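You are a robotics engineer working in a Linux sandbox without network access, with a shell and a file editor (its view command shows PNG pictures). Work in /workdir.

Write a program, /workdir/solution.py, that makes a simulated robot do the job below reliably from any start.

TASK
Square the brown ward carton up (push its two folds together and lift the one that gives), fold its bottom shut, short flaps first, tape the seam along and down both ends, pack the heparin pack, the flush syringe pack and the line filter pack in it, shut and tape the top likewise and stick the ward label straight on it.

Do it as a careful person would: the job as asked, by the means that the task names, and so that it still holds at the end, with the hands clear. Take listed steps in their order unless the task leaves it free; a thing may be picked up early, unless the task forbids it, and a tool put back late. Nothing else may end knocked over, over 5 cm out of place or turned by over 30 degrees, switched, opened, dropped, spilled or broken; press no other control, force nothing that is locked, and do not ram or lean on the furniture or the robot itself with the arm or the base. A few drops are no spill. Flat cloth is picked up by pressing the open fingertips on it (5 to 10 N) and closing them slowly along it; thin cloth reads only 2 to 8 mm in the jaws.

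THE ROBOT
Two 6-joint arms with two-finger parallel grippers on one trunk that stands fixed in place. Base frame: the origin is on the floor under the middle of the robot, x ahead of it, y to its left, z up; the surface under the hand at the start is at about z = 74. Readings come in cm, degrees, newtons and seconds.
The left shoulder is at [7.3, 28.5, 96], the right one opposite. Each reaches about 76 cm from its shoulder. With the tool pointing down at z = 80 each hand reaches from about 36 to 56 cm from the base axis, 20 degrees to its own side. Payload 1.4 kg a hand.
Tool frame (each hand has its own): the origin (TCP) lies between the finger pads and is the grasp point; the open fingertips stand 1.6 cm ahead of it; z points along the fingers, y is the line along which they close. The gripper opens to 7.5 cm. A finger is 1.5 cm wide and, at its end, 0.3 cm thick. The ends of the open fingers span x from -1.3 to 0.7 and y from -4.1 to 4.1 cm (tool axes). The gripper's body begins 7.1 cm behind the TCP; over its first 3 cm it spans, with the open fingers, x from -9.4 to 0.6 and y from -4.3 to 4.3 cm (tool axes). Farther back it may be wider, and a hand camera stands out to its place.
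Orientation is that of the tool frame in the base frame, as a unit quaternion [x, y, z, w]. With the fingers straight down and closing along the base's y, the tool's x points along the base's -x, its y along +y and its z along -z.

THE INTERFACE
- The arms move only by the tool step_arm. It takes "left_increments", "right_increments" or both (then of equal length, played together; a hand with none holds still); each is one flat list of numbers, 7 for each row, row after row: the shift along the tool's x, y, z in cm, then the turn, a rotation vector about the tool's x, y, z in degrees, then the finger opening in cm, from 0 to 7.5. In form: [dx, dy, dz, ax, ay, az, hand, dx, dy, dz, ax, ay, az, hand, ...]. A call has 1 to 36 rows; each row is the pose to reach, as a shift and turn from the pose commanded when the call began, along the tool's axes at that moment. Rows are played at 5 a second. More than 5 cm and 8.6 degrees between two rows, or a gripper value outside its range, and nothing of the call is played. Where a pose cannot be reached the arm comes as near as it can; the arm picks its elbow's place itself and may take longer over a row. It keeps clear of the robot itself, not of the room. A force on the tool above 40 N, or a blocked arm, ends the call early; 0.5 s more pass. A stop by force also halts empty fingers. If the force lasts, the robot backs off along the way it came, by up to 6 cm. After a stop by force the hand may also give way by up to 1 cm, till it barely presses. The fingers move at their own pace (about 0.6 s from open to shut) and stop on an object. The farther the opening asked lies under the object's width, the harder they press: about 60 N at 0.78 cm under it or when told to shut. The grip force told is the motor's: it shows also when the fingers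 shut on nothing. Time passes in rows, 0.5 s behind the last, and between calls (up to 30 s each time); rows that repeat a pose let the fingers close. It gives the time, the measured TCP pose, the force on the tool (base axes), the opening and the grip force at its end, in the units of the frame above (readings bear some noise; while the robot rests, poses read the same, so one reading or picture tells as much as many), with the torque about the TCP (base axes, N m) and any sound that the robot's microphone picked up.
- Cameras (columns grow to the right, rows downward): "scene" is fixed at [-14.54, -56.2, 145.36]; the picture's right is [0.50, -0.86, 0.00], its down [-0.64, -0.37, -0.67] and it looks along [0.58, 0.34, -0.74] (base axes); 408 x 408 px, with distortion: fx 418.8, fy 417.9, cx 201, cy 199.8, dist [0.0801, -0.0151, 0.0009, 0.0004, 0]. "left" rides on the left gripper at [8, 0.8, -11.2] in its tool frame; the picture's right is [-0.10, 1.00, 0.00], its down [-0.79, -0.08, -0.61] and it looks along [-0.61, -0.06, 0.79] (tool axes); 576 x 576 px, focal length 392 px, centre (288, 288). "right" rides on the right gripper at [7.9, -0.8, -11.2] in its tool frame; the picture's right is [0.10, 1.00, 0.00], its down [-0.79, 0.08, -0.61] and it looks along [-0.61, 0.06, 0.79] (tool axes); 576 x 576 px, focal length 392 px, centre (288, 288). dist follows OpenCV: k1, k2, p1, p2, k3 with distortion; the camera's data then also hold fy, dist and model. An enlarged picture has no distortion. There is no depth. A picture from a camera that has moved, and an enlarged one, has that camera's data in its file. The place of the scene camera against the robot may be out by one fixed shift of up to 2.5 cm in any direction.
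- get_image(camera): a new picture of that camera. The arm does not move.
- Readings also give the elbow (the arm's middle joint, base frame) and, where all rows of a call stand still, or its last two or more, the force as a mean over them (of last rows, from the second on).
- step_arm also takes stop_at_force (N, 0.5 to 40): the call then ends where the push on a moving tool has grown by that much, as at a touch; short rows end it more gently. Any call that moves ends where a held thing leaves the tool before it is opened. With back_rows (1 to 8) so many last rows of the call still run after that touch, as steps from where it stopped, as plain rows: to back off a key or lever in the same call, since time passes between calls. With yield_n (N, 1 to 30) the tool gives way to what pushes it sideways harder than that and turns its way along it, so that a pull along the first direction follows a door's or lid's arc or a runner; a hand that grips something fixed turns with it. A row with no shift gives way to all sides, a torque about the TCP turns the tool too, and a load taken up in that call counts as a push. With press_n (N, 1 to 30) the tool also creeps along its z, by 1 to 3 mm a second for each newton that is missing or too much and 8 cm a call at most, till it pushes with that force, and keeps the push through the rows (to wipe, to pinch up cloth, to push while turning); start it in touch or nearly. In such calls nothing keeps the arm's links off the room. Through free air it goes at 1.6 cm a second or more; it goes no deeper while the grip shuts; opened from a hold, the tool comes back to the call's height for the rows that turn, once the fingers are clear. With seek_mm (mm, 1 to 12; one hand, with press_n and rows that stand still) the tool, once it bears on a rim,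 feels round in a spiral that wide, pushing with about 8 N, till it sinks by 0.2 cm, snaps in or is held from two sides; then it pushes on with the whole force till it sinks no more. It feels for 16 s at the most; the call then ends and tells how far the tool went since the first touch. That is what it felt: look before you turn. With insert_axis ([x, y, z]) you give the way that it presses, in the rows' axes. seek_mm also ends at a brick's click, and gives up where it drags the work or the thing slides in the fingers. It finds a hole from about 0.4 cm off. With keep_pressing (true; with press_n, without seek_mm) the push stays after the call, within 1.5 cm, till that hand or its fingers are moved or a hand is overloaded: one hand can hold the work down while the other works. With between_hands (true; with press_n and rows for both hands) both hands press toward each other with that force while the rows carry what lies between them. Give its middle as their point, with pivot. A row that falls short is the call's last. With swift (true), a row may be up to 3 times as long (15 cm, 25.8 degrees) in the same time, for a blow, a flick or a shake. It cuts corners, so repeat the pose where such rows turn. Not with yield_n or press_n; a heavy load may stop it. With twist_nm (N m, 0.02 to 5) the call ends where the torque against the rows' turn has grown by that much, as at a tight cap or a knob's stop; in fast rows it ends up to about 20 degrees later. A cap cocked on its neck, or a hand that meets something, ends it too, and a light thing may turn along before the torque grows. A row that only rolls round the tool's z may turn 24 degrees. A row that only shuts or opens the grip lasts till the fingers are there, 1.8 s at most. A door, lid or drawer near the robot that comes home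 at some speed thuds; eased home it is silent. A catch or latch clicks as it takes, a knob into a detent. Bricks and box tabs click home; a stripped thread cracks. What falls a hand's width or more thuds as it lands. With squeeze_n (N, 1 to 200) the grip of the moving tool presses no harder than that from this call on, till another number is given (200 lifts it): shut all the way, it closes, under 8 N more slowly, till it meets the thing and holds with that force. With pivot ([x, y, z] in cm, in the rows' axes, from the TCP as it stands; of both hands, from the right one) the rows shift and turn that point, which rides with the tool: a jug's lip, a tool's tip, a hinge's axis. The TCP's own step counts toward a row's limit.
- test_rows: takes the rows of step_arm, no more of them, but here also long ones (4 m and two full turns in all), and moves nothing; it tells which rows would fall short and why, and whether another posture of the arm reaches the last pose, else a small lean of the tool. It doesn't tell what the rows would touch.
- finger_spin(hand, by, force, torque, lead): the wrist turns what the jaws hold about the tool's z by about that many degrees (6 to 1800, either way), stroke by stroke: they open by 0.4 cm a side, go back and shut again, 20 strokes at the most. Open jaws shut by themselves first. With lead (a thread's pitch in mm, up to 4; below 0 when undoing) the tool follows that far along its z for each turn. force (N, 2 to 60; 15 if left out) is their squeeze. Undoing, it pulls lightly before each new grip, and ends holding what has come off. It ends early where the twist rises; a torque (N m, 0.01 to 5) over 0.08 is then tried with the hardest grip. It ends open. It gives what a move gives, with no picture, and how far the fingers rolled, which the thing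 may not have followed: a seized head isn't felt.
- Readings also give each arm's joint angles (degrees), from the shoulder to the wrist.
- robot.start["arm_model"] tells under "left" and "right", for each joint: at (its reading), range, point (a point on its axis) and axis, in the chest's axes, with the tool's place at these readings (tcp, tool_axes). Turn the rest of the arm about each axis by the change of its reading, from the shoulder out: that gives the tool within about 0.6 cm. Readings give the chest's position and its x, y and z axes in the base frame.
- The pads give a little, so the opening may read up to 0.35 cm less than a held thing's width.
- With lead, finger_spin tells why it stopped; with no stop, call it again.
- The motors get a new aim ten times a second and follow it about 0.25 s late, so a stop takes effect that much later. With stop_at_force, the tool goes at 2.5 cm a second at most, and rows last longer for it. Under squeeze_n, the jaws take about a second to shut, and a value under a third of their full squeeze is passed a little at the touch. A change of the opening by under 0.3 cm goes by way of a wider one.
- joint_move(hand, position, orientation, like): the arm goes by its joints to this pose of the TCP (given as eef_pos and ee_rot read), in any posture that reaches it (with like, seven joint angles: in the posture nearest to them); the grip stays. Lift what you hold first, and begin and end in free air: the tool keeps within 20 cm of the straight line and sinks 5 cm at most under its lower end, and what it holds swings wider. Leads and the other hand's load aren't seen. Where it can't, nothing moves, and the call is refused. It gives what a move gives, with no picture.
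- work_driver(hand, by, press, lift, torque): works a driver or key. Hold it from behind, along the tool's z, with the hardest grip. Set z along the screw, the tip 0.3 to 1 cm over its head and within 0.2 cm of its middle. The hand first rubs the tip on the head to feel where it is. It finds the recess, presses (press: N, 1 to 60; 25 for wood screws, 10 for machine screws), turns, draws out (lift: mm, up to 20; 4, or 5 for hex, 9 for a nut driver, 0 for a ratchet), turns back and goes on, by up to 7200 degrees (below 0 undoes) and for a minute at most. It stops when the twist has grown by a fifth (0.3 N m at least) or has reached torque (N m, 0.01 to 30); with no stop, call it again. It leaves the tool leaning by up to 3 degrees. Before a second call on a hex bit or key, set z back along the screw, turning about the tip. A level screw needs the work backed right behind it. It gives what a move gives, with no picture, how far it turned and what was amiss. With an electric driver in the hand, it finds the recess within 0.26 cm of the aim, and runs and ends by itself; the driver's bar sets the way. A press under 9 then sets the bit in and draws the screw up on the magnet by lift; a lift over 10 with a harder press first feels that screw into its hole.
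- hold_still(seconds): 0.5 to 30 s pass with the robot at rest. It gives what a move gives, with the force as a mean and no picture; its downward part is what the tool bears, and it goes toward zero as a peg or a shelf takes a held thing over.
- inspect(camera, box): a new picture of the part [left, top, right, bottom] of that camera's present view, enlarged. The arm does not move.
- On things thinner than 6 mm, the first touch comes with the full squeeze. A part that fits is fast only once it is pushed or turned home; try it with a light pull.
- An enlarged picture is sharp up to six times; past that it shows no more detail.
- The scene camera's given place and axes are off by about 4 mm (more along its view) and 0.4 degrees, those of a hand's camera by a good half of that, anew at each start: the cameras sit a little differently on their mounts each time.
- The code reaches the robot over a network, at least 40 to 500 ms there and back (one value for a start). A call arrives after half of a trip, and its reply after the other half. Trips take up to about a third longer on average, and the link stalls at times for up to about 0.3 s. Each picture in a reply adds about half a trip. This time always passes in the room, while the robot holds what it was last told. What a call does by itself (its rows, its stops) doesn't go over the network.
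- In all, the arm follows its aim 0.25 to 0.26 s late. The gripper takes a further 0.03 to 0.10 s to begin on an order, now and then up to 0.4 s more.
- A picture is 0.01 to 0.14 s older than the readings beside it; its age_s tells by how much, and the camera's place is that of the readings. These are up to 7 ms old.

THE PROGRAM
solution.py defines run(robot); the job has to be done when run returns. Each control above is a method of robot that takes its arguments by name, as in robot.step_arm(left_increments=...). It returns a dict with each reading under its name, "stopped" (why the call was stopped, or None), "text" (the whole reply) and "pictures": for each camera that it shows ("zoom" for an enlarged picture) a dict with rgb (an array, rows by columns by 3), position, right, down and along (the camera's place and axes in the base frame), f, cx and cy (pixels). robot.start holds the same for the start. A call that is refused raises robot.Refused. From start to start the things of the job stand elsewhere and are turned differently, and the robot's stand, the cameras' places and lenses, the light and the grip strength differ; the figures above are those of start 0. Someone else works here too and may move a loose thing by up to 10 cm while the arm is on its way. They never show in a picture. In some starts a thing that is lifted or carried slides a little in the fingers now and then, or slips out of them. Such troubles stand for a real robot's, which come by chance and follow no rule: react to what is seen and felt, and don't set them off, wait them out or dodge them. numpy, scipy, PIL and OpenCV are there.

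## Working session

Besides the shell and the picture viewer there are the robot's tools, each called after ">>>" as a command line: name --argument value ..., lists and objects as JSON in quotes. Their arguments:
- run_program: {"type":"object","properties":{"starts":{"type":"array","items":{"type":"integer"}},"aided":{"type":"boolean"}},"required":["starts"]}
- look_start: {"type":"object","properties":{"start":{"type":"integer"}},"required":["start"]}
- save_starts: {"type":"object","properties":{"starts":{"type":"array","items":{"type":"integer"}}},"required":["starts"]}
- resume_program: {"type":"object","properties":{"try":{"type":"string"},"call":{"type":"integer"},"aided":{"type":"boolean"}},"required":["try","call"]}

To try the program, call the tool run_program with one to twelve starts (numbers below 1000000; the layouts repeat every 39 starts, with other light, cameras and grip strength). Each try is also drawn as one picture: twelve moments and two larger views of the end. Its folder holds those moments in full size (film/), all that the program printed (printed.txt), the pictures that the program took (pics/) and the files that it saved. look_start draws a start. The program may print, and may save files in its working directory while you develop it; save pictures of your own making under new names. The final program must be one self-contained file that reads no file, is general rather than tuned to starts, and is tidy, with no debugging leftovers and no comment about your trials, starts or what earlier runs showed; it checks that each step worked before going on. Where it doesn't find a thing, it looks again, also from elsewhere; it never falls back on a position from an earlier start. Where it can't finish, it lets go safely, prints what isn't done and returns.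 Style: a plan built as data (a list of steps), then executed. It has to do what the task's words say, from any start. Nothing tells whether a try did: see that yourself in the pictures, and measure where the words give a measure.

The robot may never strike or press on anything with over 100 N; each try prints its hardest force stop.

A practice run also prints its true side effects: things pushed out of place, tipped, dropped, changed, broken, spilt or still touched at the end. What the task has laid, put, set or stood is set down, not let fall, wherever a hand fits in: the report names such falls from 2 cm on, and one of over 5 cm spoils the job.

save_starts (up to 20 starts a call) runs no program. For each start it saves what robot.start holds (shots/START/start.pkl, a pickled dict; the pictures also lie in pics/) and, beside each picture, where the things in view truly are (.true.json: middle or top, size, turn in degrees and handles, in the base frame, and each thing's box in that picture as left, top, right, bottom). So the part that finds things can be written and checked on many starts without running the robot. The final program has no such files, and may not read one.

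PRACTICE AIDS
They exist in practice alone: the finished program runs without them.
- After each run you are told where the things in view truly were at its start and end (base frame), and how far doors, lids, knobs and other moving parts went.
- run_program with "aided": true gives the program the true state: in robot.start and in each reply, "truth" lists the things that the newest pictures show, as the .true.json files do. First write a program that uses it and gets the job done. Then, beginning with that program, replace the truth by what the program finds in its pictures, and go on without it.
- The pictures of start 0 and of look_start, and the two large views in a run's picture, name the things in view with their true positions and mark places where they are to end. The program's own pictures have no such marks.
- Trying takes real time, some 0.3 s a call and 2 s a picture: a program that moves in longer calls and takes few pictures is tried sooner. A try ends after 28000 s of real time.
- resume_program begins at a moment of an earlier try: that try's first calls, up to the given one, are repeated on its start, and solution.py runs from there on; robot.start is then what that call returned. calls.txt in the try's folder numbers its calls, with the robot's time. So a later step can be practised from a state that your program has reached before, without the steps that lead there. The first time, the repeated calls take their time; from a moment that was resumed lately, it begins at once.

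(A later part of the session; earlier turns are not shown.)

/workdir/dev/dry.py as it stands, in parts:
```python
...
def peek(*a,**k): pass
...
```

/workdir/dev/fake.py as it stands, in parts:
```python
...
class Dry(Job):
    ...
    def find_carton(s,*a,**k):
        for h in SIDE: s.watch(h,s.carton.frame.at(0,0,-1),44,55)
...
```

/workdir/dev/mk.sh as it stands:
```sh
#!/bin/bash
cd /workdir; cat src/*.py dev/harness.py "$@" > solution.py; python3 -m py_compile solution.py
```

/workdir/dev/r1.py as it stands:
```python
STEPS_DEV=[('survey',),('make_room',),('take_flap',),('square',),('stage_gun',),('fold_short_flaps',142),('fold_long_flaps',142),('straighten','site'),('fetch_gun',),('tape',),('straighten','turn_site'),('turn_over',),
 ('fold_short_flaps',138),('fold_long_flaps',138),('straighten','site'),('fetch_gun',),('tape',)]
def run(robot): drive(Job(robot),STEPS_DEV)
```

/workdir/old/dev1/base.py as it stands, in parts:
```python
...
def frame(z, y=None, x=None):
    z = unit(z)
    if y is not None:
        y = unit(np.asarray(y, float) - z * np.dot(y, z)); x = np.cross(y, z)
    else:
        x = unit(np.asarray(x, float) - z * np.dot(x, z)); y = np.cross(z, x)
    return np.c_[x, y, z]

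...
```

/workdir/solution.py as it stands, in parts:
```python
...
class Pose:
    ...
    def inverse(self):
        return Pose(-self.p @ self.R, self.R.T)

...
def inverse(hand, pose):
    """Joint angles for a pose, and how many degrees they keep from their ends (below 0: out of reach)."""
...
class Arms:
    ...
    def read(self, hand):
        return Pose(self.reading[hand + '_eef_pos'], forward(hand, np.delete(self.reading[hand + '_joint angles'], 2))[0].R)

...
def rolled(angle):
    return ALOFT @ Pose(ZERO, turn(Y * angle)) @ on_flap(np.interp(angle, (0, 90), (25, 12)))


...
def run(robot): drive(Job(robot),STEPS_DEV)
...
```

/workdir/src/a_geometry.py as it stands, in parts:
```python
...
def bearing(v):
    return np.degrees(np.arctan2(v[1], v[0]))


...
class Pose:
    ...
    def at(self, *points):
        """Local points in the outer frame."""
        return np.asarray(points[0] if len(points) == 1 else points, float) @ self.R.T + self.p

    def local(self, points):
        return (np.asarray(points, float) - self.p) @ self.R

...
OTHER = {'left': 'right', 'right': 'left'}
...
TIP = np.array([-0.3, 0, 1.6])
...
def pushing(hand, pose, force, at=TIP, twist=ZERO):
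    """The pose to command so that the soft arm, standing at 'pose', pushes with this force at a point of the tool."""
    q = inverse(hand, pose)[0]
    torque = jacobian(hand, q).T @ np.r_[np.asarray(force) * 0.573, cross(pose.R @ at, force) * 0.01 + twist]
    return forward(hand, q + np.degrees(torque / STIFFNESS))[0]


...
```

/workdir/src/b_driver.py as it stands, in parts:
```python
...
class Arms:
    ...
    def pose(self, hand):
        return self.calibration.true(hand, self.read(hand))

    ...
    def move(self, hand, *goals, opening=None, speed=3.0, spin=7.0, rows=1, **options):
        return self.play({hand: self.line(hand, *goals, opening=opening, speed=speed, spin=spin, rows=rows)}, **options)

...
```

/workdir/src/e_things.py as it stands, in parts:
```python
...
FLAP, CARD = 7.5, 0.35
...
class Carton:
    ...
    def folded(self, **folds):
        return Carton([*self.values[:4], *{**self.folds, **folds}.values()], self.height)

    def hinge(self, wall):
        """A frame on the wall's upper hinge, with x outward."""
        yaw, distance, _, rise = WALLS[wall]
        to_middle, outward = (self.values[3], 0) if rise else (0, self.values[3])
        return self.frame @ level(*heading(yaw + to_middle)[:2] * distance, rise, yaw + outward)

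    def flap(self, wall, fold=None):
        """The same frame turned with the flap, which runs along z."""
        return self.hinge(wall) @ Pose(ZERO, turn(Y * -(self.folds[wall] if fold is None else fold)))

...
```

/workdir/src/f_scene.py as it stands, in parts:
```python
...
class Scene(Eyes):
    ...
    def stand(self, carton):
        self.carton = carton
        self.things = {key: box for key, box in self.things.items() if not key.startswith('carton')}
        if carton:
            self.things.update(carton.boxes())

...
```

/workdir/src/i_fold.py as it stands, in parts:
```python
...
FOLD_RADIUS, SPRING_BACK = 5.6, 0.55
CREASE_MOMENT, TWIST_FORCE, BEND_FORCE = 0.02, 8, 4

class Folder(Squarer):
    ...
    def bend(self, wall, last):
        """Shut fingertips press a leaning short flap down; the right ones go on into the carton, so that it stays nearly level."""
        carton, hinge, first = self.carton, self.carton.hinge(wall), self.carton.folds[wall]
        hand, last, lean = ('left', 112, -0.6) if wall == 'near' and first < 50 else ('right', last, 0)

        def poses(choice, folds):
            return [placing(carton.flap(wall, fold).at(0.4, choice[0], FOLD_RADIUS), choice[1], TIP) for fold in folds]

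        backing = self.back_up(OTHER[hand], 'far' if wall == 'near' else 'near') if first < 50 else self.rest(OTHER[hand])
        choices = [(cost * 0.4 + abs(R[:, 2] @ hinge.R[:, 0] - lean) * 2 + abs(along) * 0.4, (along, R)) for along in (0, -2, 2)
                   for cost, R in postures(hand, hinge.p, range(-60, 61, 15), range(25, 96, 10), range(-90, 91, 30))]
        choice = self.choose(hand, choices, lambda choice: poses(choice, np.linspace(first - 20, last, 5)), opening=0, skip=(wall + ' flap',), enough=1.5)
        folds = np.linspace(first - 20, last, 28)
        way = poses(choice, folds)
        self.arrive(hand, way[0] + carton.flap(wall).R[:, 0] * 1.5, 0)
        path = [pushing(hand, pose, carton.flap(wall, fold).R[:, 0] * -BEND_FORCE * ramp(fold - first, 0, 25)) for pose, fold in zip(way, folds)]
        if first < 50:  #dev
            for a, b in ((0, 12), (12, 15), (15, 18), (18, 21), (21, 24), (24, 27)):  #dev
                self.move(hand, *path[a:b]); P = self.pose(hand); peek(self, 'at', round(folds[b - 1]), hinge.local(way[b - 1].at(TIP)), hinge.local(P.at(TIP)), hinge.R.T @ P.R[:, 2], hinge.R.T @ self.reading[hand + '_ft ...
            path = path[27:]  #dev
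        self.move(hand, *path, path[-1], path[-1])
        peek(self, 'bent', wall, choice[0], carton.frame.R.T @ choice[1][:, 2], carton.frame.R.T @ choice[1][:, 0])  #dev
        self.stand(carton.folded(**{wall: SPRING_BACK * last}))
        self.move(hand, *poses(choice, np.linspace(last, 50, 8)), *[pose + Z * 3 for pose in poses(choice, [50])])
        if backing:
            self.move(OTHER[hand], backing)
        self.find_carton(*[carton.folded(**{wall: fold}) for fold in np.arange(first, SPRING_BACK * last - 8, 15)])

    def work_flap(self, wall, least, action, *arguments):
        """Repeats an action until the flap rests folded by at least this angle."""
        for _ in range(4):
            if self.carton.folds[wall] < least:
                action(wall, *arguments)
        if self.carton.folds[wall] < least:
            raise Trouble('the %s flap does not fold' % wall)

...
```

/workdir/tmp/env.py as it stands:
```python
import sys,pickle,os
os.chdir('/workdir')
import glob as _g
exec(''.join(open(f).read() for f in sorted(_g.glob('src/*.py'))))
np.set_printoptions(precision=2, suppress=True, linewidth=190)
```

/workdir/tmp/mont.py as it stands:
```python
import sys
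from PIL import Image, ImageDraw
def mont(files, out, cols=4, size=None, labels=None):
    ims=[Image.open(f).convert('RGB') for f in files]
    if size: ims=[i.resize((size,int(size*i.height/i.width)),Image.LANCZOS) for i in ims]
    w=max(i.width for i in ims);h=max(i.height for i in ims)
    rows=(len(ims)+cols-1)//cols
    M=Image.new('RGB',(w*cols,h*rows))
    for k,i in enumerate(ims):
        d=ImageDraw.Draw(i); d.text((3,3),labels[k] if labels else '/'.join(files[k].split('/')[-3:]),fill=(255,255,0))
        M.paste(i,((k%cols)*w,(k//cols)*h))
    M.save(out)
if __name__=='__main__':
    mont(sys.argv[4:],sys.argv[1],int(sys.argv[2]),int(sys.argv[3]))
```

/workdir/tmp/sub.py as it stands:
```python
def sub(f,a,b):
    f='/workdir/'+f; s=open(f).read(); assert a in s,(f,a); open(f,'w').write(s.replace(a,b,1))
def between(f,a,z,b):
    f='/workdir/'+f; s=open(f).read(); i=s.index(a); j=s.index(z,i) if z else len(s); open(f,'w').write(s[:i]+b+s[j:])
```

```bash
cd /workdir; cat src/h_square.py src/g_slide.py; grep -h "lw=" runs/06[0-4]*/printed.txt | cut -c1-220 | grep -v "at \|twisted\|pinched\|bent" | head -40
```

```text
# ---------------------------------------------------------------- making room, and squaring the carton up

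BODY = Box(Pose(Z * 2), (25, 19, 4)).balls()
FOOTPRINT = np.vstack([BODY, [(x, 9.5 * cos(a), 12.5 + 9.5 * sin(a), 3) for x in (-9, -3, 3, 9) for a in range(0, 360, 30)]])
WORK_ROOM = np.array([(-16, 0, 8, 4), (-18, 0, 15, 6), (-18, 0, 22, 6), (17, 0, 7, 4), (20, 0, 13, 6)], float)
TURN_ROOM = np.array([(-17, 0, 11, 5), (-24, 7, 14, 7), (20, 0, 13, 6)], float)
LOWER_TIP = np.array([-0.3, -OPEN / 2, 1.6])
HOOK = axes(heading(-98, -48), x=heading(-8))


def hooking(flat, y, z):
    """The open left hand with its lower fingertip at the short bottom flap of the flat carton."""
    return flat @ placing(np.array([7, y, z]), HOOK, LOWER_TIP)


def on_flap(bend):
    """The left hand on that flap, seen from the flap's wall: x along the wall from its crease, y toward the flap, z outward."""
    return Pose([3.5, 5.3, 0], turn(X * bend)) @ Pose([0, 6.5, 0], axes(heading(-98), x=X))


ALOFT = placing(np.array([44, -6, 107.0]), turn(Z * 50) @ turn(X * 10), on_flap(25).p)


def rolled(angle):
    return ALOFT @ Pose(ZERO, turn(Y * angle)) @ on_flap(np.interp(angle, (0, 90), (25, 12)))


def standing(site):
    """The left hand on the flap of the carton that stands at this site."""
    return site @ Pose([11, -7.5, 12.6], np.column_stack([Y, Z, X])) @ on_flap(26)


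class Squarer(Slider):
    def packs_near(self, balls, margin=1.0):
        packs = [name for name in PACKS if name in self.places]
        return [name for name in packs if Obstacles({name: self.things[name + ' 0']}).nearest(balls)[0] < margin]

    def choose_sites(self):
        """Where the carton is to stand for taping, and where for being turned over and packed: in good reach and clear of what stays."""
        fixed, gun = Obstacles(self.things, ('pack', 'flat carton', 'gun')), Obstacles({key: self.things[key] for key in self.things if 'gun' in key})
        gauge = self.gauge('left', 2, ('pack', 'flat carton', 'gun', 'arm'))

        def cost(place, body, ends, farthest):
            frame = foot(place)
            body, ends = carried(frame, body), carried(frame, ends)
            room = min(fixed.nearest(body)[0] - 1, fixed.nearest(ends)[0], gun.nearest(body)[0] - 1, self.desk.margin(body[:, :3]).min() + 2)
            left, right = np.hypot(*(frame.at(X * 11) - shoulder('left'))[:2]), np.hypot(*(frame.p - shoulder('right'))[:2])
            return (max(0, 2 - room) * 2 + max(0, left - farthest) * 0.8 + max(0, 34 - right) * 0.8 + max(0, right - 38) * 0.6
                    + len(self.packs_near(body)) * 0.15)

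        def for_taping(place):
            return cost(place, BODY, WORK_ROOM, 53.5) + np.hypot(place[0] - 41, place[1] + 24) * 0.1 + abs(place[2] - 124) * 0.15

        def for_turning(place):
            return cost(place, FOOTPRINT, TURN_ROOM, 57) + np.hypot(*(place - self.site)[:2]) * 0.1 + abs(place[2] - 108) * 0.05

        def for_twisting(place):
            carton = Carton([*place, 0, 0, 0, 0, 0], ON_BOTTOM)
            _, last, grips = PINCHES['outer']
            room = max(gauge([carton.flap('outer', fold) @ grip for fold in (last, 50, 0)])[0] for _, grip in grips)
            return for_turning(place) + max(0, 1.5 - room) * 3

        spots = list(product(np.arange(32, 49, 1.5), np.arange(-36, -5, 1.5)))
        self.site = min((np.r_[spot, yaw] for spot in spots for yaw in (120, 124, 128)), key=for_taping)
        self.turn_site = min(sorted((np.r_[spot, yaw] for spot in spots for yaw in (90, 96, 102, 108, 114)), key=for_turning)[:80], key=for_twisting)
        print('   sites', self.site, self.turn_site, round(for_taping(self.site), 1), round(for_turning(self.turn_site), 1), round(for_twisting(self.turn_site), 1))  #dev

    def claim(self):
        """Balls that fill what the carton needs at its sites."""
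        return np.vstack([carried(foot(self.site), BODY), carried(foot(self.turn_site), np.vstack([FOOTPRINT, TURN_ROOM]))])

    def hook_keys(self, flat):
        return [hooking(flat, 14.1, 1), hooking(flat, 8.2, 3.5), hooking(flat, 15, 9)]

    def choose_bench(self, chosen):
        """Where the flat carton has to lie for the left hand to get at its flap: where it is, else as chosen before, else anew."""
        here = self.places['flat carton']
        gauge = self.gauge('left', OPEN, ('pack', 'flat carton', 'table', 'arm'))
        if gauge(self.hook_keys(foot(here)))[0] > 0.9:
            return here
        if chosen is not None and np.hypot(*(chosen - here)[:2]) > 3:
            return chosen
        fixed, best = Obstacles(self.things, ('pack', 'flat carton')), (np.inf, None)
        for shift in sorted(product(range(-10, 19, 2), range(-20, 21, 2), range(-64, 33, 8)), key=lambda s: np.hypot(s[0], s[1]) + abs(s[2]) * 0.4):
            cost, flat = (np.hypot(*shift[:2]) + abs(shift[2]) * 0.4) * 0.1, foot(here + shift)
            if cost > best[0]:
                break
            room = min(gauge(self.hook_keys(flat), 1)[0], self.desk.margin(flat.p) - 8)
            if room > 1:
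                balls = carried(flat, BALLS['flat carton'])
                room = min(room, fixed.nearest(balls)[0] + 1)
                best = min(best, (cost + max(0, 2.2 - room) * 2 + 0.5 * len(self.packs_near(balls)), tuple(here + shift)))
        if best[1] is None:
            raise Trouble('there is no place to square the carton')
        return np.array(best[1])

    def make_room(self):
        self.choose_sites()
        chosen = None
        for _ in range(7):
            chosen = self.choose_bench(chosen)
            here, bench = foot(self.places['flat carton']), foot(chosen)
            frames = [here.toward(bench, share) for share in np.linspace(0, 1, 12)]
            moving = max(here.gap(bench)) > 0.1
            zones = [self.claim()] + [arm_balls('left', pose, OPEN) for pose in self.hook_keys(bench)]
            zones += [carried(frame, BALLS['flat carton']) for frame in frames[5::2] if moving]
            print('   bench', bench.p[:2], round(bench.yaw), moving)  #dev
            if self.clear_packs(np.vstack(zones)):
                continue
            if not moving:
                return
            self.slide('flat carton', frames, 8)
        raise Trouble('the flat carton does not slide to where it can be squared')

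    def clear_packs(self, zone):
        """Slides the packs out of the zone, and to where they can be fetched once the carton stands. True, if any had to move."""
        carton = Carton([*self.turn_site, 0, 0, 0, 0, 0], ON_BOTTOM).boxes()

        def fit(name):
            def accept(frame, slack):
                return (Obstacles({name: parts_of(name, frame)[0][1]}).nearest(zone)[0] > 0.8 + 1.7 * slack
                        and self.slide_choice(name, [frame], extra=carton)[2] > 0.6 + 0.8 * slack)
            return accept

        amiss = [name for name in PACKS if not fit(name)(foot(self.places[name]), 0)]
        for name in sorted(amiss, key=lambda name: -self.desk.frame.local(self.middle(name))[1]):
            self.shift_until(name, fit(name))
        return bool(amiss)

    def pin(self):
        """Finds the flat carton anew and pins it down with the right hand. Returns its frame and the right hand's pose."""
        for _ in range(3):
            self.rest('right')
            self.arrive('left', hooking(foot(self.places['flat carton']), 17, 8), OPEN)
            if self.locate('flat carton', 'left', self.look('left')) < 1.5:
                break
            self.make_room()
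        flat = foot(self.places['flat carton'])
        self.travel('left', hooking(flat, 16, 7), OPEN)
        ways = postures('right', flat.p, range(-45, 46, 15), (50, 60, 70, 80), pitch=80) + postures('right', flat.p, (0,), (90,), range(-90, 91, 30))
        choices = [(cost + abs(x - 7) * 0.1 + abs(y + 2) * 0.1, placing(flat.at(x, y, 0.9), R, TIP)) for x in (7, 3, -1) for y in (-2, -5) for cost, R in ways]
        hands = np.vstack([arm_balls('left', pose, OPEN) for pose in self.hook_keys(flat)])
        pin = self.choose('right', choices, lambda pose: [pose + Z * 0.5, pose + Z * 4], opening=OPEN, skip=('flat carton', 'table'), other=hands, enough=1.6)
        self.arrive('right', pin + Z * 4, OPEN)
        self.move('right', pin + Z, pushing('right', pin, -Z * 16), speed=1)
        print('   pin', flat.local(pin.at(TIP)))  #dev
        return flat, pin

    def nudge_flap(self, flat, height):
        """Presses the fingertip against the flap's edge and carries it up, so that it stays a little raised. False, if it met no edge."""
        def on_edge(bend, force):
            pose = hooking(flat, 5.3 + 7.1 * cos(bend), height + 7.1 * sin(bend))
            return pushing('left', pose, flat.R @ turn(X * bend) @ [0, -force, min(3, bend / 6)], LOWER_TIP)

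        for y in (13.9, 13.2):
            self.move('left', hooking(flat, y, height), speed=0.6)
            self.settle('left', within=0.05)
        self.move('left', hooking(flat, 12.3, height), on_edge(0, 3), speed=0.4)
        tip = flat.local(self.pose('left').at(LOWER_TIP))
        truth('edge', round(height, 2), tip)  #dev
        met = tip[1] > 12
        if met:
            self.move('left', *[on_edge(bend, 5 - bend / 16) for bend in range(4, 41, 6)], speed=0.5)
            peek(self, 'nudged', flat.local(self.pose('left').at(LOWER_TIP)))  #dev
        self.move('left', hooking(flat, 15, self.command['left'].at(LOWER_TIP)[2] - TABLE + 0.5), speed=1)
        return met

    def pinch_flap(self, flat, floor):
        """Hooks the raised flap up and shuts the fingers on it. Returns their opening."""
        self.move('left', hooking(flat, 14.2, floor + 1.3), speed=1.5)
        self.settle('left', tries=1)
        self.move('left', *[hooking(flat, 5.3 + r * cos(a), floor + 1.3 + r * sin(a)) for a, r in ((0, 6.4), (15, 5.6), (30, 4.8), (42, 3.9))], speed=0.5)
        start = self.command['left']
        self.play({'left': [(start @ Pose(Y * -3.6 * k / 8), OPEN * (1 - k / 8)) for k in range(1, 9)]}, squeeze_n=20)
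        width = self.grip('left', 0)
        peek(self, 'pinched', round(width, 2))  #dev
        return width

    def take_flap(self):
        """The right hand pins the carton while the left one feels for the upper flap's edge, from above, and pinches that flap."""
        heights = list(np.arange(1.0, 0.2, -0.12))
        while heights:
            flat, pin = self.pin()
            self.move('left', hooking(flat, 14.2, 1.2), speed=2)
            self.settle('left', tries=1)
            floor = -self.touch('left', hooking(flat, 14.2, 0), -Z, LOWER_TIP)
            self.move('left', hooking(flat, 14.2, floor + 1.5))
            print('   floor', round(floor, 2))  #dev
            while heights and not self.nudge_flap(flat, floor + heights.pop(0)):
                pass
            held = 0.1 < self.pinch_flap(flat, floor) < 0.52
            if not held:
                self.move('left', self.command['left'], self.command['left'] @ Pose(Z * -7), opening=3, speed=1.5, rows=3)
            self.move('right', pin + Z * 3, pin + Z * 7)
            if held:
                return
        raise Trouble('the flap of the flat carton could not be pinched')

    def square(self):
        flat = foot(self.places['flat carton'])
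        self.rest('right')
        self.put('flat carton', None)
        under = max(0, 19 - flat.at(-18.5, 12.6, 0)[0])
        lifted = self.command['left'].turned(flat.R[:, 1] * -14, flat.at(X * -18.5)) + flat.R[:, 0] * min(12, under / cos(flat.yaw))
        self.move('left', self.command['left'].turned(flat.R[:, 1] * -14, flat.at(X * -18.5)), lifted, lifted + Z * 8, speed=1.5, spin=3)
        self.move('left', rolled(0), speed=2, spin=4)
        peek(self, 'aloft', ALOFT.at(7.5, 0, 0), ALOFT.at(-11, 0, 0))  #dev
        stop = placing(ALOFT.at(-18, 3, 0), pointing(30, 50), TIP)
        self.travel('right', stop + Z * 6, 0)
        self.move('right', stop, speed=1.5)
        for angles in ((20, 45, 70, 90), (147, 147), (75,)):
            self.move('left', *map(rolled, angles), spin=5)
            peek(self, 'rolled', angles[-1])  #dev
        self.move('right', stop + Z * 4, post('right', -30, 28, 110, 52))
        self.rest('right')
        site = foot(self.site) @ level(0, 3, 0, -9)
        over = standing(site) + (Z * 6 + site.R[:, 0] * 4)
        self.move('left', rolled(75).toward(over, 0.5) + Z * 4, over, speed=2, spin=5)
        peek(self, 'hanging', site.at(11, 0, 12.6), site.at(-11, 0, 12.6))  #dev
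        self.move('left', standing(site) + Z * 1.5, standing(site) - Z * 0.3, speed=1)
        peek(self, 'down')  #dev
        self.play({'left': [(self.command['left'], opening) for opening in (1, 1, 1.6, 1.6, 2.5, 2.5, 4, 4)]})
        self.move('left', self.command['left'] @ Pose(Z * -6))
        self.stand(Carton([*self.site, -6, -22, 0, 0, 0], ON_FLAPS))
        self.find_carton()


# ---------------------------------------------------------------- sliding things over the table under a fingertip

STEPS = [(i, j) for i in (-1, 0, 1) for j in (-1, 0, 1) if i or j]
SHIFTS = np.stack(np.meshgrid(*[np.arange(-33, 33.1, 1.5)] * 2, [0], indexing='ij'), axis=-1)[:, :, 0]
PRESS_SPOTS = {'flat carton': [(x, y, 1.1) for x in (-8, 0, 9) for y in (-4, 4)], 'tape gun': [HUB + heading(a) * 2.4 for a in range(0, 360, 90)],
               **{name: [Z * size[2]] for name, (_, size) in PACKS.items()}}


class Slider(Scene):
    def slide_way(self, name, accept):
        """The frames along the easiest way to a place that is accepted."""
        start = foot(self.places[name])
        balls, obstacles = carried(start, BALLS[name]), Obstacles({**self.things, **(TRUNK if name in PACKS else {})}, (name,))
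        gaps = np.array([obstacles.gaps((balls + np.insert(row, 3, 0, axis=1)[:, None]).reshape(-1, 4)).min(axis=0).reshape(len(row), -1).min(axis=1)
                         for row in SHIFTS])
        spots = start.p + SHIFTS
        reach = np.min([np.linalg.norm(spots - shoulder(hand) * [1, 1, 0] - Z * TABLE, axis=2) for hand in SIDE], axis=0)
        toll = 1 + 12 * ramp(gaps, 2.5, 0) + 200 * ramp(gaps, 0, -4) + 500 * ((self.desk.margin(spots) < 4) | (reach > 69))
        cost, home = np.full(gaps.shape, np.inf), (len(gaps) // 2,) * 2
        cost[home] = 0
        for _ in range(70):
            around = np.pad(cost, 1, constant_values=np.inf)
            cost = np.min([cost] + [np.roll(around, step, (0, 1))[1:-1, 1:-1] + toll * np.hypot(*step) for step in STEPS], axis=0)
        for cell in zip(*np.unravel_index(np.argsort(cost, axis=None), cost.shape)):
            if cost[cell] < 450 and (gaps[cell] > 1.5 or cell == home) and accept(start + SHIFTS[cell]):
                cells = [cell]
                while cells[-1] != home:
                    cells.append(min((tuple(np.clip(np.add(cells[-1], step), 0, len(cost) - 1)) for step in STEPS), key=cost.__getitem__))
                shifts = np.array([SHIFTS[cell] for cell in cells[::-1]])
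                shifts[1:-1] = (shifts[:-2] + shifts[1:-1] + shifts[2:]) / 3
                return [start + shift for shift in shifts]
        return None

    def slide_poses(self, frames, choice):
        spot, R = choice
        return [placing(frame.at(spot), frame.R @ frames[0].R.T @ R, TIP) for frame in frames]

    def slide_choice(self, name, frames, **options):
        """The hand, and its spot on the thing and its axes, that suit this way best; and the room they leave."""
        flat, results = name == 'flat carton', []
        keys = [frames[k] for k in sorted({0, len(frames) // 3, 2 * len(frames) // 3, len(frames) - 1})]
        for hand in SIDE:
            point = frames[len(frames) // 2].p
            if flat:
                ways = postures(hand, point, (-40, -20, 0, 20, 40), (55, 70)) + postures(hand, point, (0,), (90,), range(-90, 91, 30))
            else:
                ways = postures(hand, point, (-36, -18, 0, 18, 36), (24, 32, 42, 54, 66, 80, 95), (-90, -45, 0, 45, 90), 66)
            choices = [(cost - 0.04 * (frames[-1].at(spot) - frames[0].at(spot)) @ frames[0].R @ unit(spot), (spot, R))
                       for cost, R in ways for spot in PRESS_SPOTS[name]]
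            results.append((*self.best(hand, choices, lambda choice: [pose + Z * 0.5 for pose in self.slide_poses(keys, choice)], enough=1.8,
                                       opening=OPEN * flat, skip=(name, 'table'), other=arm_balls(OTHER[hand], REST[OTHER[hand]], 0), **options), hand))
        _, choice, room, _, hand = max(results, key=lambda result: result[0])
        return hand, choice, room

    def slide(self, name, frames, force):
        """Slides a thing along the frames and finds it anew. Stops short where no hand can follow."""
        hand, choice, room = self.slide_choice(name, frames)
        while room < 0.3 and len(frames) > 4:
            frames = frames[:len(frames) * 2 // 3]
            hand, choice, room = self.slide_choice(name, frames)
        if room < 0.1:
            raise Trouble('no hand gets at the ' + name)
        print('   slide', name, hand, frames[0].p[:2], frames[-1].p[:2], round(frames[-1].yaw - frames[0].yaw), 'room', round(room, 1))  #dev
        self.rest(OTHER[hand])
        back = Z * 3 - choice[1][:, 2] * 3
        self.arrive(hand, self.slide_poses(frames, choice)[0] + back, OPEN * (name == 'flat carton'))
        seen = self.command[hand]
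        if self.locate(name, hand, self.look(hand)) > 2.5:
            return
        found = foot(self.places[name])
        error = found.at(choice[0]) - frames[0].at(choice[0])
        poses = [pose + error * (1 - k / len(frames)) for k, pose in enumerate(self.slide_poses(frames, choice))]
        if self.command[hand].gap(seen)[0] > 3:
            self.travel(hand, poses[0] + back)
        self.move(hand, poses[0] + Z * 1.8, speed=2)
        self.settle(hand, tries=1)
        sink = self.touch(hand, poses[0] + Z * 0.8, -Z) - 0.8
        ahead = [ZERO] + [unit(b.p - a.p + 1e-6) for a, b in zip(poses, poses[1:])]
        self.move(hand, *[pushing(hand, pose - Z * sink, (way * 0.35 - Z) * force) for pose, way in zip(poses, ahead)], speed=1.2, spin=3, rows=2)
        self.move(hand, poses[-1] + Z * 1.5, poses[-1] + back, speed=1.5)
        self.put(name, (*frames[-1].p[:2], self.places[name][2] + wrap(frames[-1].yaw - frames[0].yaw)))
        self.locate(name, hand, self.look(hand))

    def shift_until(self, name, accept, force=7):
        """Slides a thing until its place is accepted; accept(frame, slack) is asked with more slack for a place yet to be reached."""
        for _ in range(5):
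            if accept(foot(self.places[name]), 0):
                return
            frames = self.slide_way(name, lambda frame: accept(frame, 1))
            if not frames:
                raise Trouble('there is no way to slide the ' + name)
            self.slide(name, frames, force)
        raise Trouble('the %s does not slide where it should' % name)
#36 edge 1.2 [ 7.05 12.51  1.01] [51.3, -27.7, 74.2] -133.0 0 lw=2 rw=2
#38 nudged [ 7.27 11.14  5.4 ] l[53.7, -25.2, 74.8] r[38.6, -41.3, 74.4] b[41.1, -38.7, 75.1] [51.3, -27.7, 74.2] -133.0 0 lbf=-35 lw=2 rw=2
#50 aloft [ 54.65  -9.71 102.35] [ 42.76 -23.89 102.35] l[53.5, -8.9, 101.2] r[37.7, -24.2, 98.8] b[40.5, -22.0, 100.4] [50.7, -11.0, 99.7] -136.0 20 btf=-1 lbf=-18 lw=7 rtf=1 rw=7
#54 rolled 90 l[47.9, -13.2, 93.9] r[32.3, -29.2, 94.1] b[40.8, -22.1, 101.5] [39.4, -20.2, 86.4] -134.0 9 btf=-1 lbf=-8 lw=88 rtf=1 rw=88
#56 rolled 147 l[45.1, -17.1, 94.0] r[34.6, -36.7, 95.6] b[44.2, -22.8, 99.7] [35.6, -31.0, 90.0] -118.0 20 btf=-1 lbf=-21 lw=135 rtf=1 rw=135
#58 rolled 75 l[50.0, -11.3, 95.2] r[39.0, -26.0, 82.4] b[43.9, -20.8, 96.2] [45.1, -16.5, 81.5] -127.0 36 btf=-1 lbf=-22 lw=110 rtf=1 rw=110
#62 hanging [ 34.8  -16.23  86.6 ] [ 45.47 -35.47  86.6 ] l[33.4, -10.6, 93.0] r[45.5, -29.2, 90.3] b[46.0, -16.0, 92.3] [32.9, -23.9, 91.0] -57.0 85 btf=-1 lbf=-32 lw=88 rw=88
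#64 down l[35.6, -15.3, 87.3] b[48.9, -20.2, 87.7] [35.9, -28.2, 86.9] -52.0 87 btf=-1 ftf=3 lbf=-27 lw=84
   carton [ 42.8 -23.9 127.6  -5.4 -23.6   0.4  -0.8   0.4] 212 0.91 ('miss', array([-0.4, -0.3, -0.2]), 'lbf=-23 lw=84 rw=84')
#36 edge 1.37 [ 7.11 12.82  1.09] [48.2, -28.9, 74.2] -142.0 0 lw=2 rw=2
#38 nudged [ 7.28 11.32  5.42] l[51.1, -26.9, 74.8] r[33.5, -40.2, 74.4] b[36.3, -38.1, 75.1] [48.3, -29.0, 74.2] -143.0 0 lbf=-34 lw=2 rw=2
#49 aloft [ 54.65  -9.71 102.35] [ 42.76 -23.89 102.35] l[54.7, -9.6, 101.0] r[38.8, -24.7, 98.8] b[41.6, -22.6, 100.3] [51.9, -11.7, 99.4] -136.0 20 btf=-1 lbf=-18 lw=7 rtf=1 rw=7
#53 rolled 90 l[50.0, -12.9, 93.3] r[38.1, -31.8, 94.0] b[44.9, -23.3, 101.2] [43.1, -21.4, 86.1] -122.0 10 btf=-1 lbf=-21 lw=86 rtf=1 rw=86
#55 rolled 147 l[46.0, -18.1, 93.7] r[36.1, -37.9, 95.6] b[45.6, -24.0, 99.2] [36.4, -32.0, 90.1] -117.0 25 btf=-1 lbf=-27 lw=135 rtf=1 rw=135
#57 rolled 75 l[51.3, -12.2, 94.6] r[40.1, -27.3, 82.6] b[45.2, -21.9, 96.0] [46.1, -17.6, 81.3] -126.0 33 btf=-1 lbf=-24 lw=108 rtf=1 rw=108
#61 hanging [ 33.86 -15.71  86.6 ] [ 43.16 -35.65  86.6 ] l[33.7, -10.4, 93.2] b[46.0, -16.6, 91.9] [32.2, -23.4, 90.8] -60.0 85 btf=-1 lbf=-34 lw=87
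#63 down l[35.7, -15.3, 87.2] b[48.7, -21.2, 87.6] [34.9, -28.1, 86.9] -57.0 87 btf=-1 ftf=2 lbf=-26 lw=83
   carton [ 40.7 -24.5 122.7  -6.9 -25.   -0.   -1.1  -0.6] 235 0.98 ('miss', array([-1.7, -0.2, -0.8]), 'lbf=-25 lw=83 rw=83')
   carton [ 33.3  -7.8 127.9 -13.5  48.9  -0.   59.2  -0.3] 82 0.35 ('miss', array([  1.6,  -2.2, -14. ]), 'bbf=-10 fbf=-4 lw=68 rbf=7 rw=68')
   carton [ 29.9  -4.9 146.3  -7.9 -25.    0.3   1.6  -3.3] 51 0.28 ('miss', array([-1.8,  0.7,  4.4]), 'bbf=-10 fbf=-4 lw=68 rbf=7 rw=68')
   carton [ 34.5  -9.4 130.5 -14.  -25.   -2.   59.   -0.8] 73 0.31 ('miss', array([  2.8,  -3.8, -11.3]), 'bbf=-10 fbf=-4 lw=68 rbf=7 rw=68')
   carton [ 29.7  -4.4 140.8  -5.8  48.9  -0.9   4.2  -5.7] 51 0.3 ('miss', array([-2. ,  1.2, -1. ]), 'bbf=-10 fbf=-4 lw=68 rbf=7 rw=68')
   carton [ 30.7  -5.9 130.3   0.5  48.9   5.1  59.3  -1.5] 112 0.29 ('miss', array([ -1. ,  -0.3, -11.6]), 'bbf=-10 fbf=-4 lw=68 rbf=7 rw=68')
   carton [ 29.7  -3.4 126.1 -10.5 -25.    0.5   9.5  -0.1] 124 0.43 ('miss', array([ -2. ,   2.2, -15.8]), 'bbf=-10 fbf=-4 lw=68 rbf=7 rw=68')
   carton [ 32.   -7.1 127.1 -10.1 -25.    3.4  58.5  -0.2] 94 0.2 ('miss', array([  0.3,  -1.5, -14.8]), 'bbf=-10 fbf=-4 lw=68 rbf=7 rw=68')
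   carton [ 29.6  -3.4 126.2 -10.7  48.9   0.9   9.3  -0.3] 124 0.43 ('miss', array([ -2.1,   2.2, -15.6]), 'bbf=-10 fbf=-4 lw=68 rbf=7 rw=68')
   carton [ 25.4  -8.3 118.8  -7.   49.   -0.3  59.4  -0.4] 25 0.09 ('miss', array([ -6.3,  -2.7, -22.9]), 'bbf=-10 fbf=-4 lw=68 rbf=7 rw=68')
   carton [ 29.3  -4.4 141.   -4.5 -24.    1.    3.5  -7.6] 107 0.33 ('miss', array([-2.4,  1.2, -0.7]), 'bbf=-10 fbf=-4 lw=68 rbf=7 rw=68')
   carton [ 27.3  -7.8 113.7  -7.5 -25.8  -1.2  58.7  -2.4] 53 0.15 ('miss', array([ -4.4,  -2.3, -27.9]), 'bbf=-10 fbf=-4 lw=68 rbf=7 rw=68')
   carton [ 29.6  -4.5 144.3  -7.   47.9   0.4   4.2  -2.9] 100 0.29 ('miss', array([-2.1,  1.1,  2.6]), 'bbf=-10 fbf=-4 lw=68 rbf=7 rw=68')
#36 edge 1.31 [ 7.05 12.5   1.12] [51.3, -27.7, 74.2] -133.0 0 lw=2 rw=2
#38 nudged [ 7.27 11.08  5.69] l[53.7, -25.2, 74.8] r[38.6, -41.2, 74.4] b[41.1, -38.7, 75.1] [51.3, -27.7, 74.2] -133.0 0 lbf=-37 lw=2 rw=2
#50 aloft [ 54.65  -9.71 102.35] [ 42.76 -23.89 102.35] l[53.4, -9.0, 101.2] r[37.6, -24.2, 98.8] b[40.4, -22.1, 100.3] [50.6, -11.1, 99.7] -136.0 20 btf=-1 lbf=-18 lw=7 rtf=1 rw=7
#54 rolled 90 l[47.8, -13.2, 94.1] r[32.1, -29.2, 94.0] b[40.6, -22.2, 101.6] [39.3, -20.2, 86.5] -134.0 9 btf=-1 lbf=-9 lw=88 rtf=1 rw=88
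#56 rolled 147 l[45.1, -16.9, 94.1] r[34.8, -36.6, 95.6] b[44.2, -22.7, 99.7] [35.6, -30.8, 90.0] -118.0 20 btf=-1 lbf=-22 lw=135 rtf=1 rw=135
#58 rolled 75 l[49.9, -11.3, 95.3] r[39.0, -25.9, 82.5] b[43.9, -20.8, 96.2] [45.0, -16.5, 81.6] -127.0 36 btf=-1 lbf=-22 lw=110 rtf=1 rw=110
#62 hanging [ 34.8  -16.23  86.6 ] [ 45.47 -35.47  86.6 ] l[33.5, -10.6, 93.0] r[45.6, -29.2, 90.2] b[46.1, -15.9, 92.2] [33.0, -23.8, 91.0] -57.0 85 btf=-1 lbf=-32 lw=88 rw=88
#64 down l[35.7, -15.3, 87.3] b[49.0, -20.2, 87.7] [35.9, -28.1, 86.9] -53.0 87 btf=-1 ftf=2 lbf=-27 lw=84
   carton [ 42.7 -24.  127.1  -5.1 -23.9   0.1  -1.    0.2] 215 0.94 ('miss', array([-0.3, -0.2, -0.3]), 'lbf=-23 lw=84 rw=84')
   carton [ 41.3 -22.2 159.3  -4.1  38.2  -6.7  49.3  -1.8] 144 0.53 ('miss', array([ 2.6, -1.8, -0.5]), 'fbf=-16 lbf=16 lw=63 rw=63')
```

```bash
cd /workdir; cat tmp/t.py | head -20; python3 - <<'E'
exec(open('/workdir/solution.py').read().split('def run(')[0])
for a in (0,45,90,120,147,152,156,160,165):
    q,m=inverse('left',rolled(a)); print(a,q.round(),round(m))
E
```

```text
exec(open('/workdir/tmp/vis.py').read()); exec(open("/workdir/solution.py").read())
class R: start=pickle.load(open(f'shots/22/start.pkl','rb'))
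b=Job(R); b.command['left']=REST['left']
for place,H in (((41,-24,124),ON_FLAPS),((44,-21,135),ON_FLAPS),((38,-27,118),ON_FLAPS),((41,-22,108),ON_BOTTOM),((38,-16,92),ON_BOTTOM),((41,-24,124),ON_BOTTOM)):
  for wall in ('far','near'):
    b.stand(Carton([*place,0,-23*(H==ON_FLAPS),0,33*(wall=='near'),0],H)); C=b.carton; s=1 if wall=='far' else -1; out=[]
    g=b.gauge('right',0.5,(wall+' flap',))
    for last in (50,60,70,80):
        best=(-99,)
        for lean,along,flip in product(range(0,61,10),(-4,-2,0,2,4),(1,-1)):
            G=Pose([0,along*s,5.8],axes([0,s*sin(lean),-cos(lean)],y=X*flip*s))
            P=[C.flap(wall,C.folds[wall])@G@Pose(Z*-6)]+[C.flap(wall,f)@G for f in np.linspace(C.folds[wall],last,4)]
            r,w=g(P,best[0])
            if r>best[0]: best=(round(float(r),1),w[:12],lean,along,flip)
        out.append((last,*best))
    print(place,H,wall,out)
0 [ 48.  12.  94.  19.  88. -86.] 32
45 [ 41.   8. 116. -16.  72. -45.] 59
90 [ 43.  12. 130. -51.  81.   2.] 37
120 [ 45.  16. 133. -63.  89.  31.] 25
147 [ 49.  19. 134. -67.  99.  57.] 21
152 [ 49.  19. 134. -68. 101.  62.] 20
156 [ 50.  19. 134. -68. 102.  66.] 20
160 [ 51.  19. 134. -67. 104.  70.] 21
165 [ 51.  20. 134. -67. 106.  75.] 21
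```

```bash
cd /workdir; cat tmp/vis.py; python3 tmp/mont.py tmp/m.png 2 500 runs/065_start22/pics/{171_left,173_right,197_left,199_right}.png
```

```text
exec(open('/workdir/tmp/env.py').read())
import glob,json
from PIL import Image
def load(run,sel=lambda d:True,fresh=False):
    D=pickle.load(open(run+'/views.pkl','rb')); fs=[f for f in sorted(glob.glob(run+'/pics/*.png')) if '/000_' not in f and ('left' in f or 'right' in f)][-len(D):]
    for d,f in zip(D,fs): d['file']=f
    D=[d for d in D if sel(d)]; V=[]; tables={}; cal=Calibration()
    for d in D:
        h=d['hand']; fs=[d['file']]
        pic=dict(d['pic'],rgb=np.array(Image.open(fs[0]).convert('RGB')))
        if not fresh: cal=Calibration(); cal.offset,cal.doubt=d['cal']; tables=d['tables']
        v=View(pic,h,Pose(*d['read']),d['width'],d['other'],cal,tables); v.rec=d; v.T=d['T']; v.cal=cal; V.append(v)
    return V
COL=dict(table=(0,160,0),card=(200,140,60),white=(255,255,255),tape=(255,200,0),red=(255,0,0),green=(0,255,200),blue=(0,0,255))
def classes(v):
    im=np.zeros(v.rgb.shape)+90*(1-v.colour['dark'][...,None])
    for k,c in COL.items(): a=v.colour[k][...,None]; im=im*(1-a)+a*np.array(c)
    im[v.open<.5]=(120,0,120); return im.astype(np.uint8)
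def overlay(v,parts,marks=True,col=(0,255,255)):
    im=v.rgb.copy()
    for c,b in parts:
        o=v.outline(b.corners())
        if o is not None: cv2.polylines(im,[np.int32(o*16)],True,col,1,cv2.LINE_AA,4)
    if marks:
        for m in edge_marks(v,parts,4): cv2.circle(im,(int(m[5]),int(m[6])),1,(255,0,0) if m[7]==0 else (0,0,255) if m[8] else (255,255,0),-1)
    return im
def sheet(ims,cols=4,size=300,out='tmp/m.png'):
    ims=[cv2.resize(i,(size,size),interpolation=cv2.INTER_AREA) for i in ims]; ims+=[ims[0]*0]*(-len(ims)%cols)
    Image.fromarray(np.vstack([np.hstack(ims[k:k+cols]) for k in range(0,len(ims),cols)])).save(out)

def truthplace(T,name):
    if name=='flat carton':
        a=np.array(T['left wall']['centre']); k=np.array(T['back wall']['centre']); return np.array([*((a*15+k*22)/37)[:2],bearing(a-k)])
    t=T[{'tape gun':'red tape gun'}.get(name,name)]; return np.array([*t['centre'][:2],t['yaw']])
def miss(T,name,p):
    try: d=np.array(p)-truthplace(T,name)
    except KeyError: return None
    d[2]=wrap(d[2],360 if name in('tape gun','ward label') else 180); return d.round(1)
```

View /workdir/tmp/m.png

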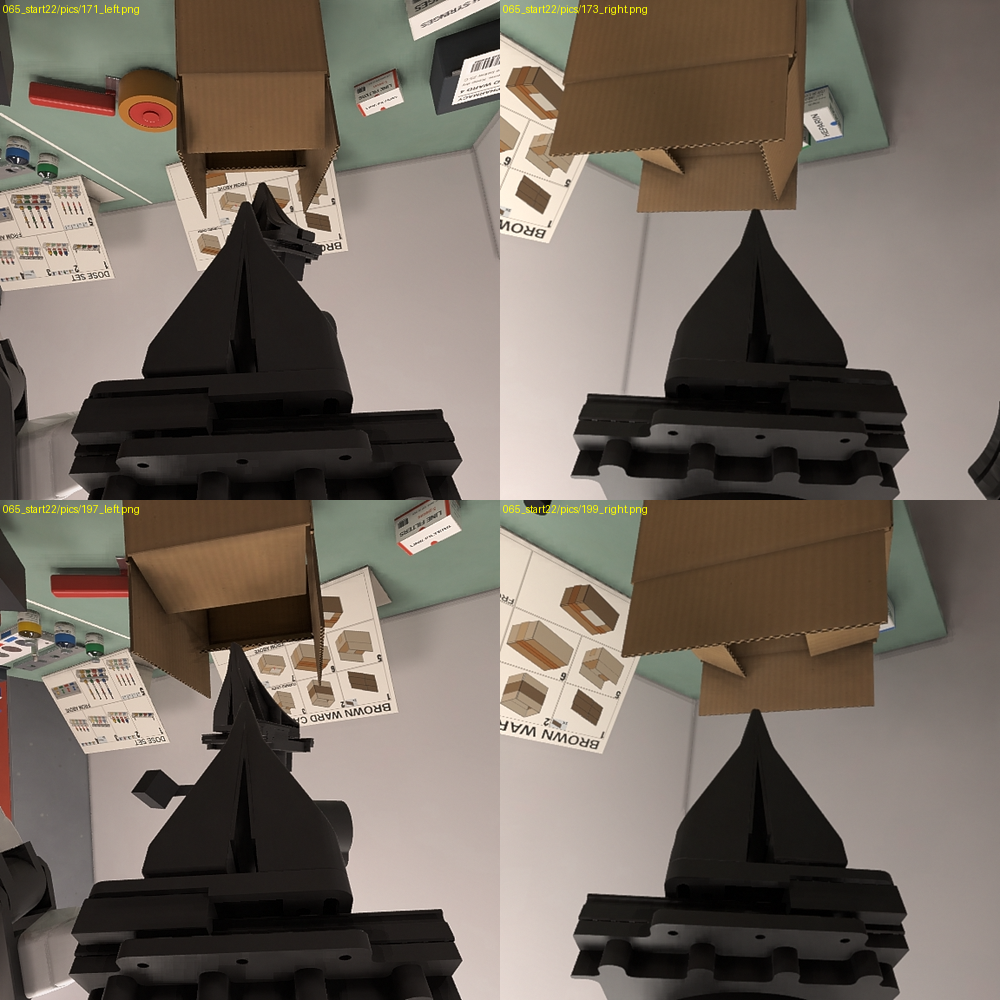

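```bash
cd /workdir; cat > tmp/e1.py <<'E'
from sub import *
between('src/i_fold.py', "        path = [pushing(hand, pose, carton.flap(wall, fold).R[:, 0] * -BEND_FORCE", "    def work_flap", """        forces = np.interp(folds, (first, first + 20, max(80, first + 21), 115), (0, BEND_FORCE, BEND_FORCE, 2.5))
        path = [pushing(hand, pose, carton.flap(wall, fold).R[:, 0] * -force) for pose, fold, force in zip(way, folds, forces)]
        self.move(hand, *path, path[-1], path[-1])
        tip = self.pose(hand).at(TIP)
        peek(self, 'bent', wall, choice[0], carton.frame.R.T @ choice[1][:, 2], carton.frame.R.T @ choice[1][:, 0], hinge.local(tip))  #dev
        self.stand(carton.folded(**{wall: SPRING_BACK * last}))
        self.move(hand, *poses(choice, np.linspace(last, 50, 8)), *[pose + Z * 3 for pose in poses(choice, [50])])
        if backing:
            self.move(OTHER[hand], backing)
        self.find_carton(*[carton.folded(**{wall: fold}) for fold in np.arange(first, 50, 12)])
        # Beyond this the long flaps hide the short one: there it counts where the fingertip got to.
        if self.carton.folds[wall] > 52:
            x, _, z = self.carton.hinge(wall).local(tip)
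            done = np.hypot(x, z) < FLAP - 0.3 and bearing([z, -x]) > last - 24
            print('   reached', round(np.hypot(x, z), 1), round(bearing([z, -x])))  #dev
            self.stand(self.carton.folded(**{wall: SPRING_BACK * last if done else 55}))

""")
sub('src/i_fold.py','0.02, 8, 4','0.02, 8, 6')
sub('src/i_fold.py',"np.linspace(first - 20, last, 28)","np.linspace(first - 20, last, 34)")
sub('src/h_square.py',"(147, 147)","(155, 155)")
E
PYTHONPATH=tmp python3 tmp/e1.py; sed -i 's/,142)/,146)/g; s/,138)/,141)/g' dev/r1.py; dev/mk.sh dev/r1.py; python3 dev/dry.py 2 27
```

```text
2 [ 41. -24. 124.] 293 9 38s 1  tape:1823 r arm -1.6|tape:1823 r arm -1.8
27 [ 41. -24. 124.] 286 9 27s 0  tape:1823 r arm -1.6|tape:1823 r arm -1.8
```

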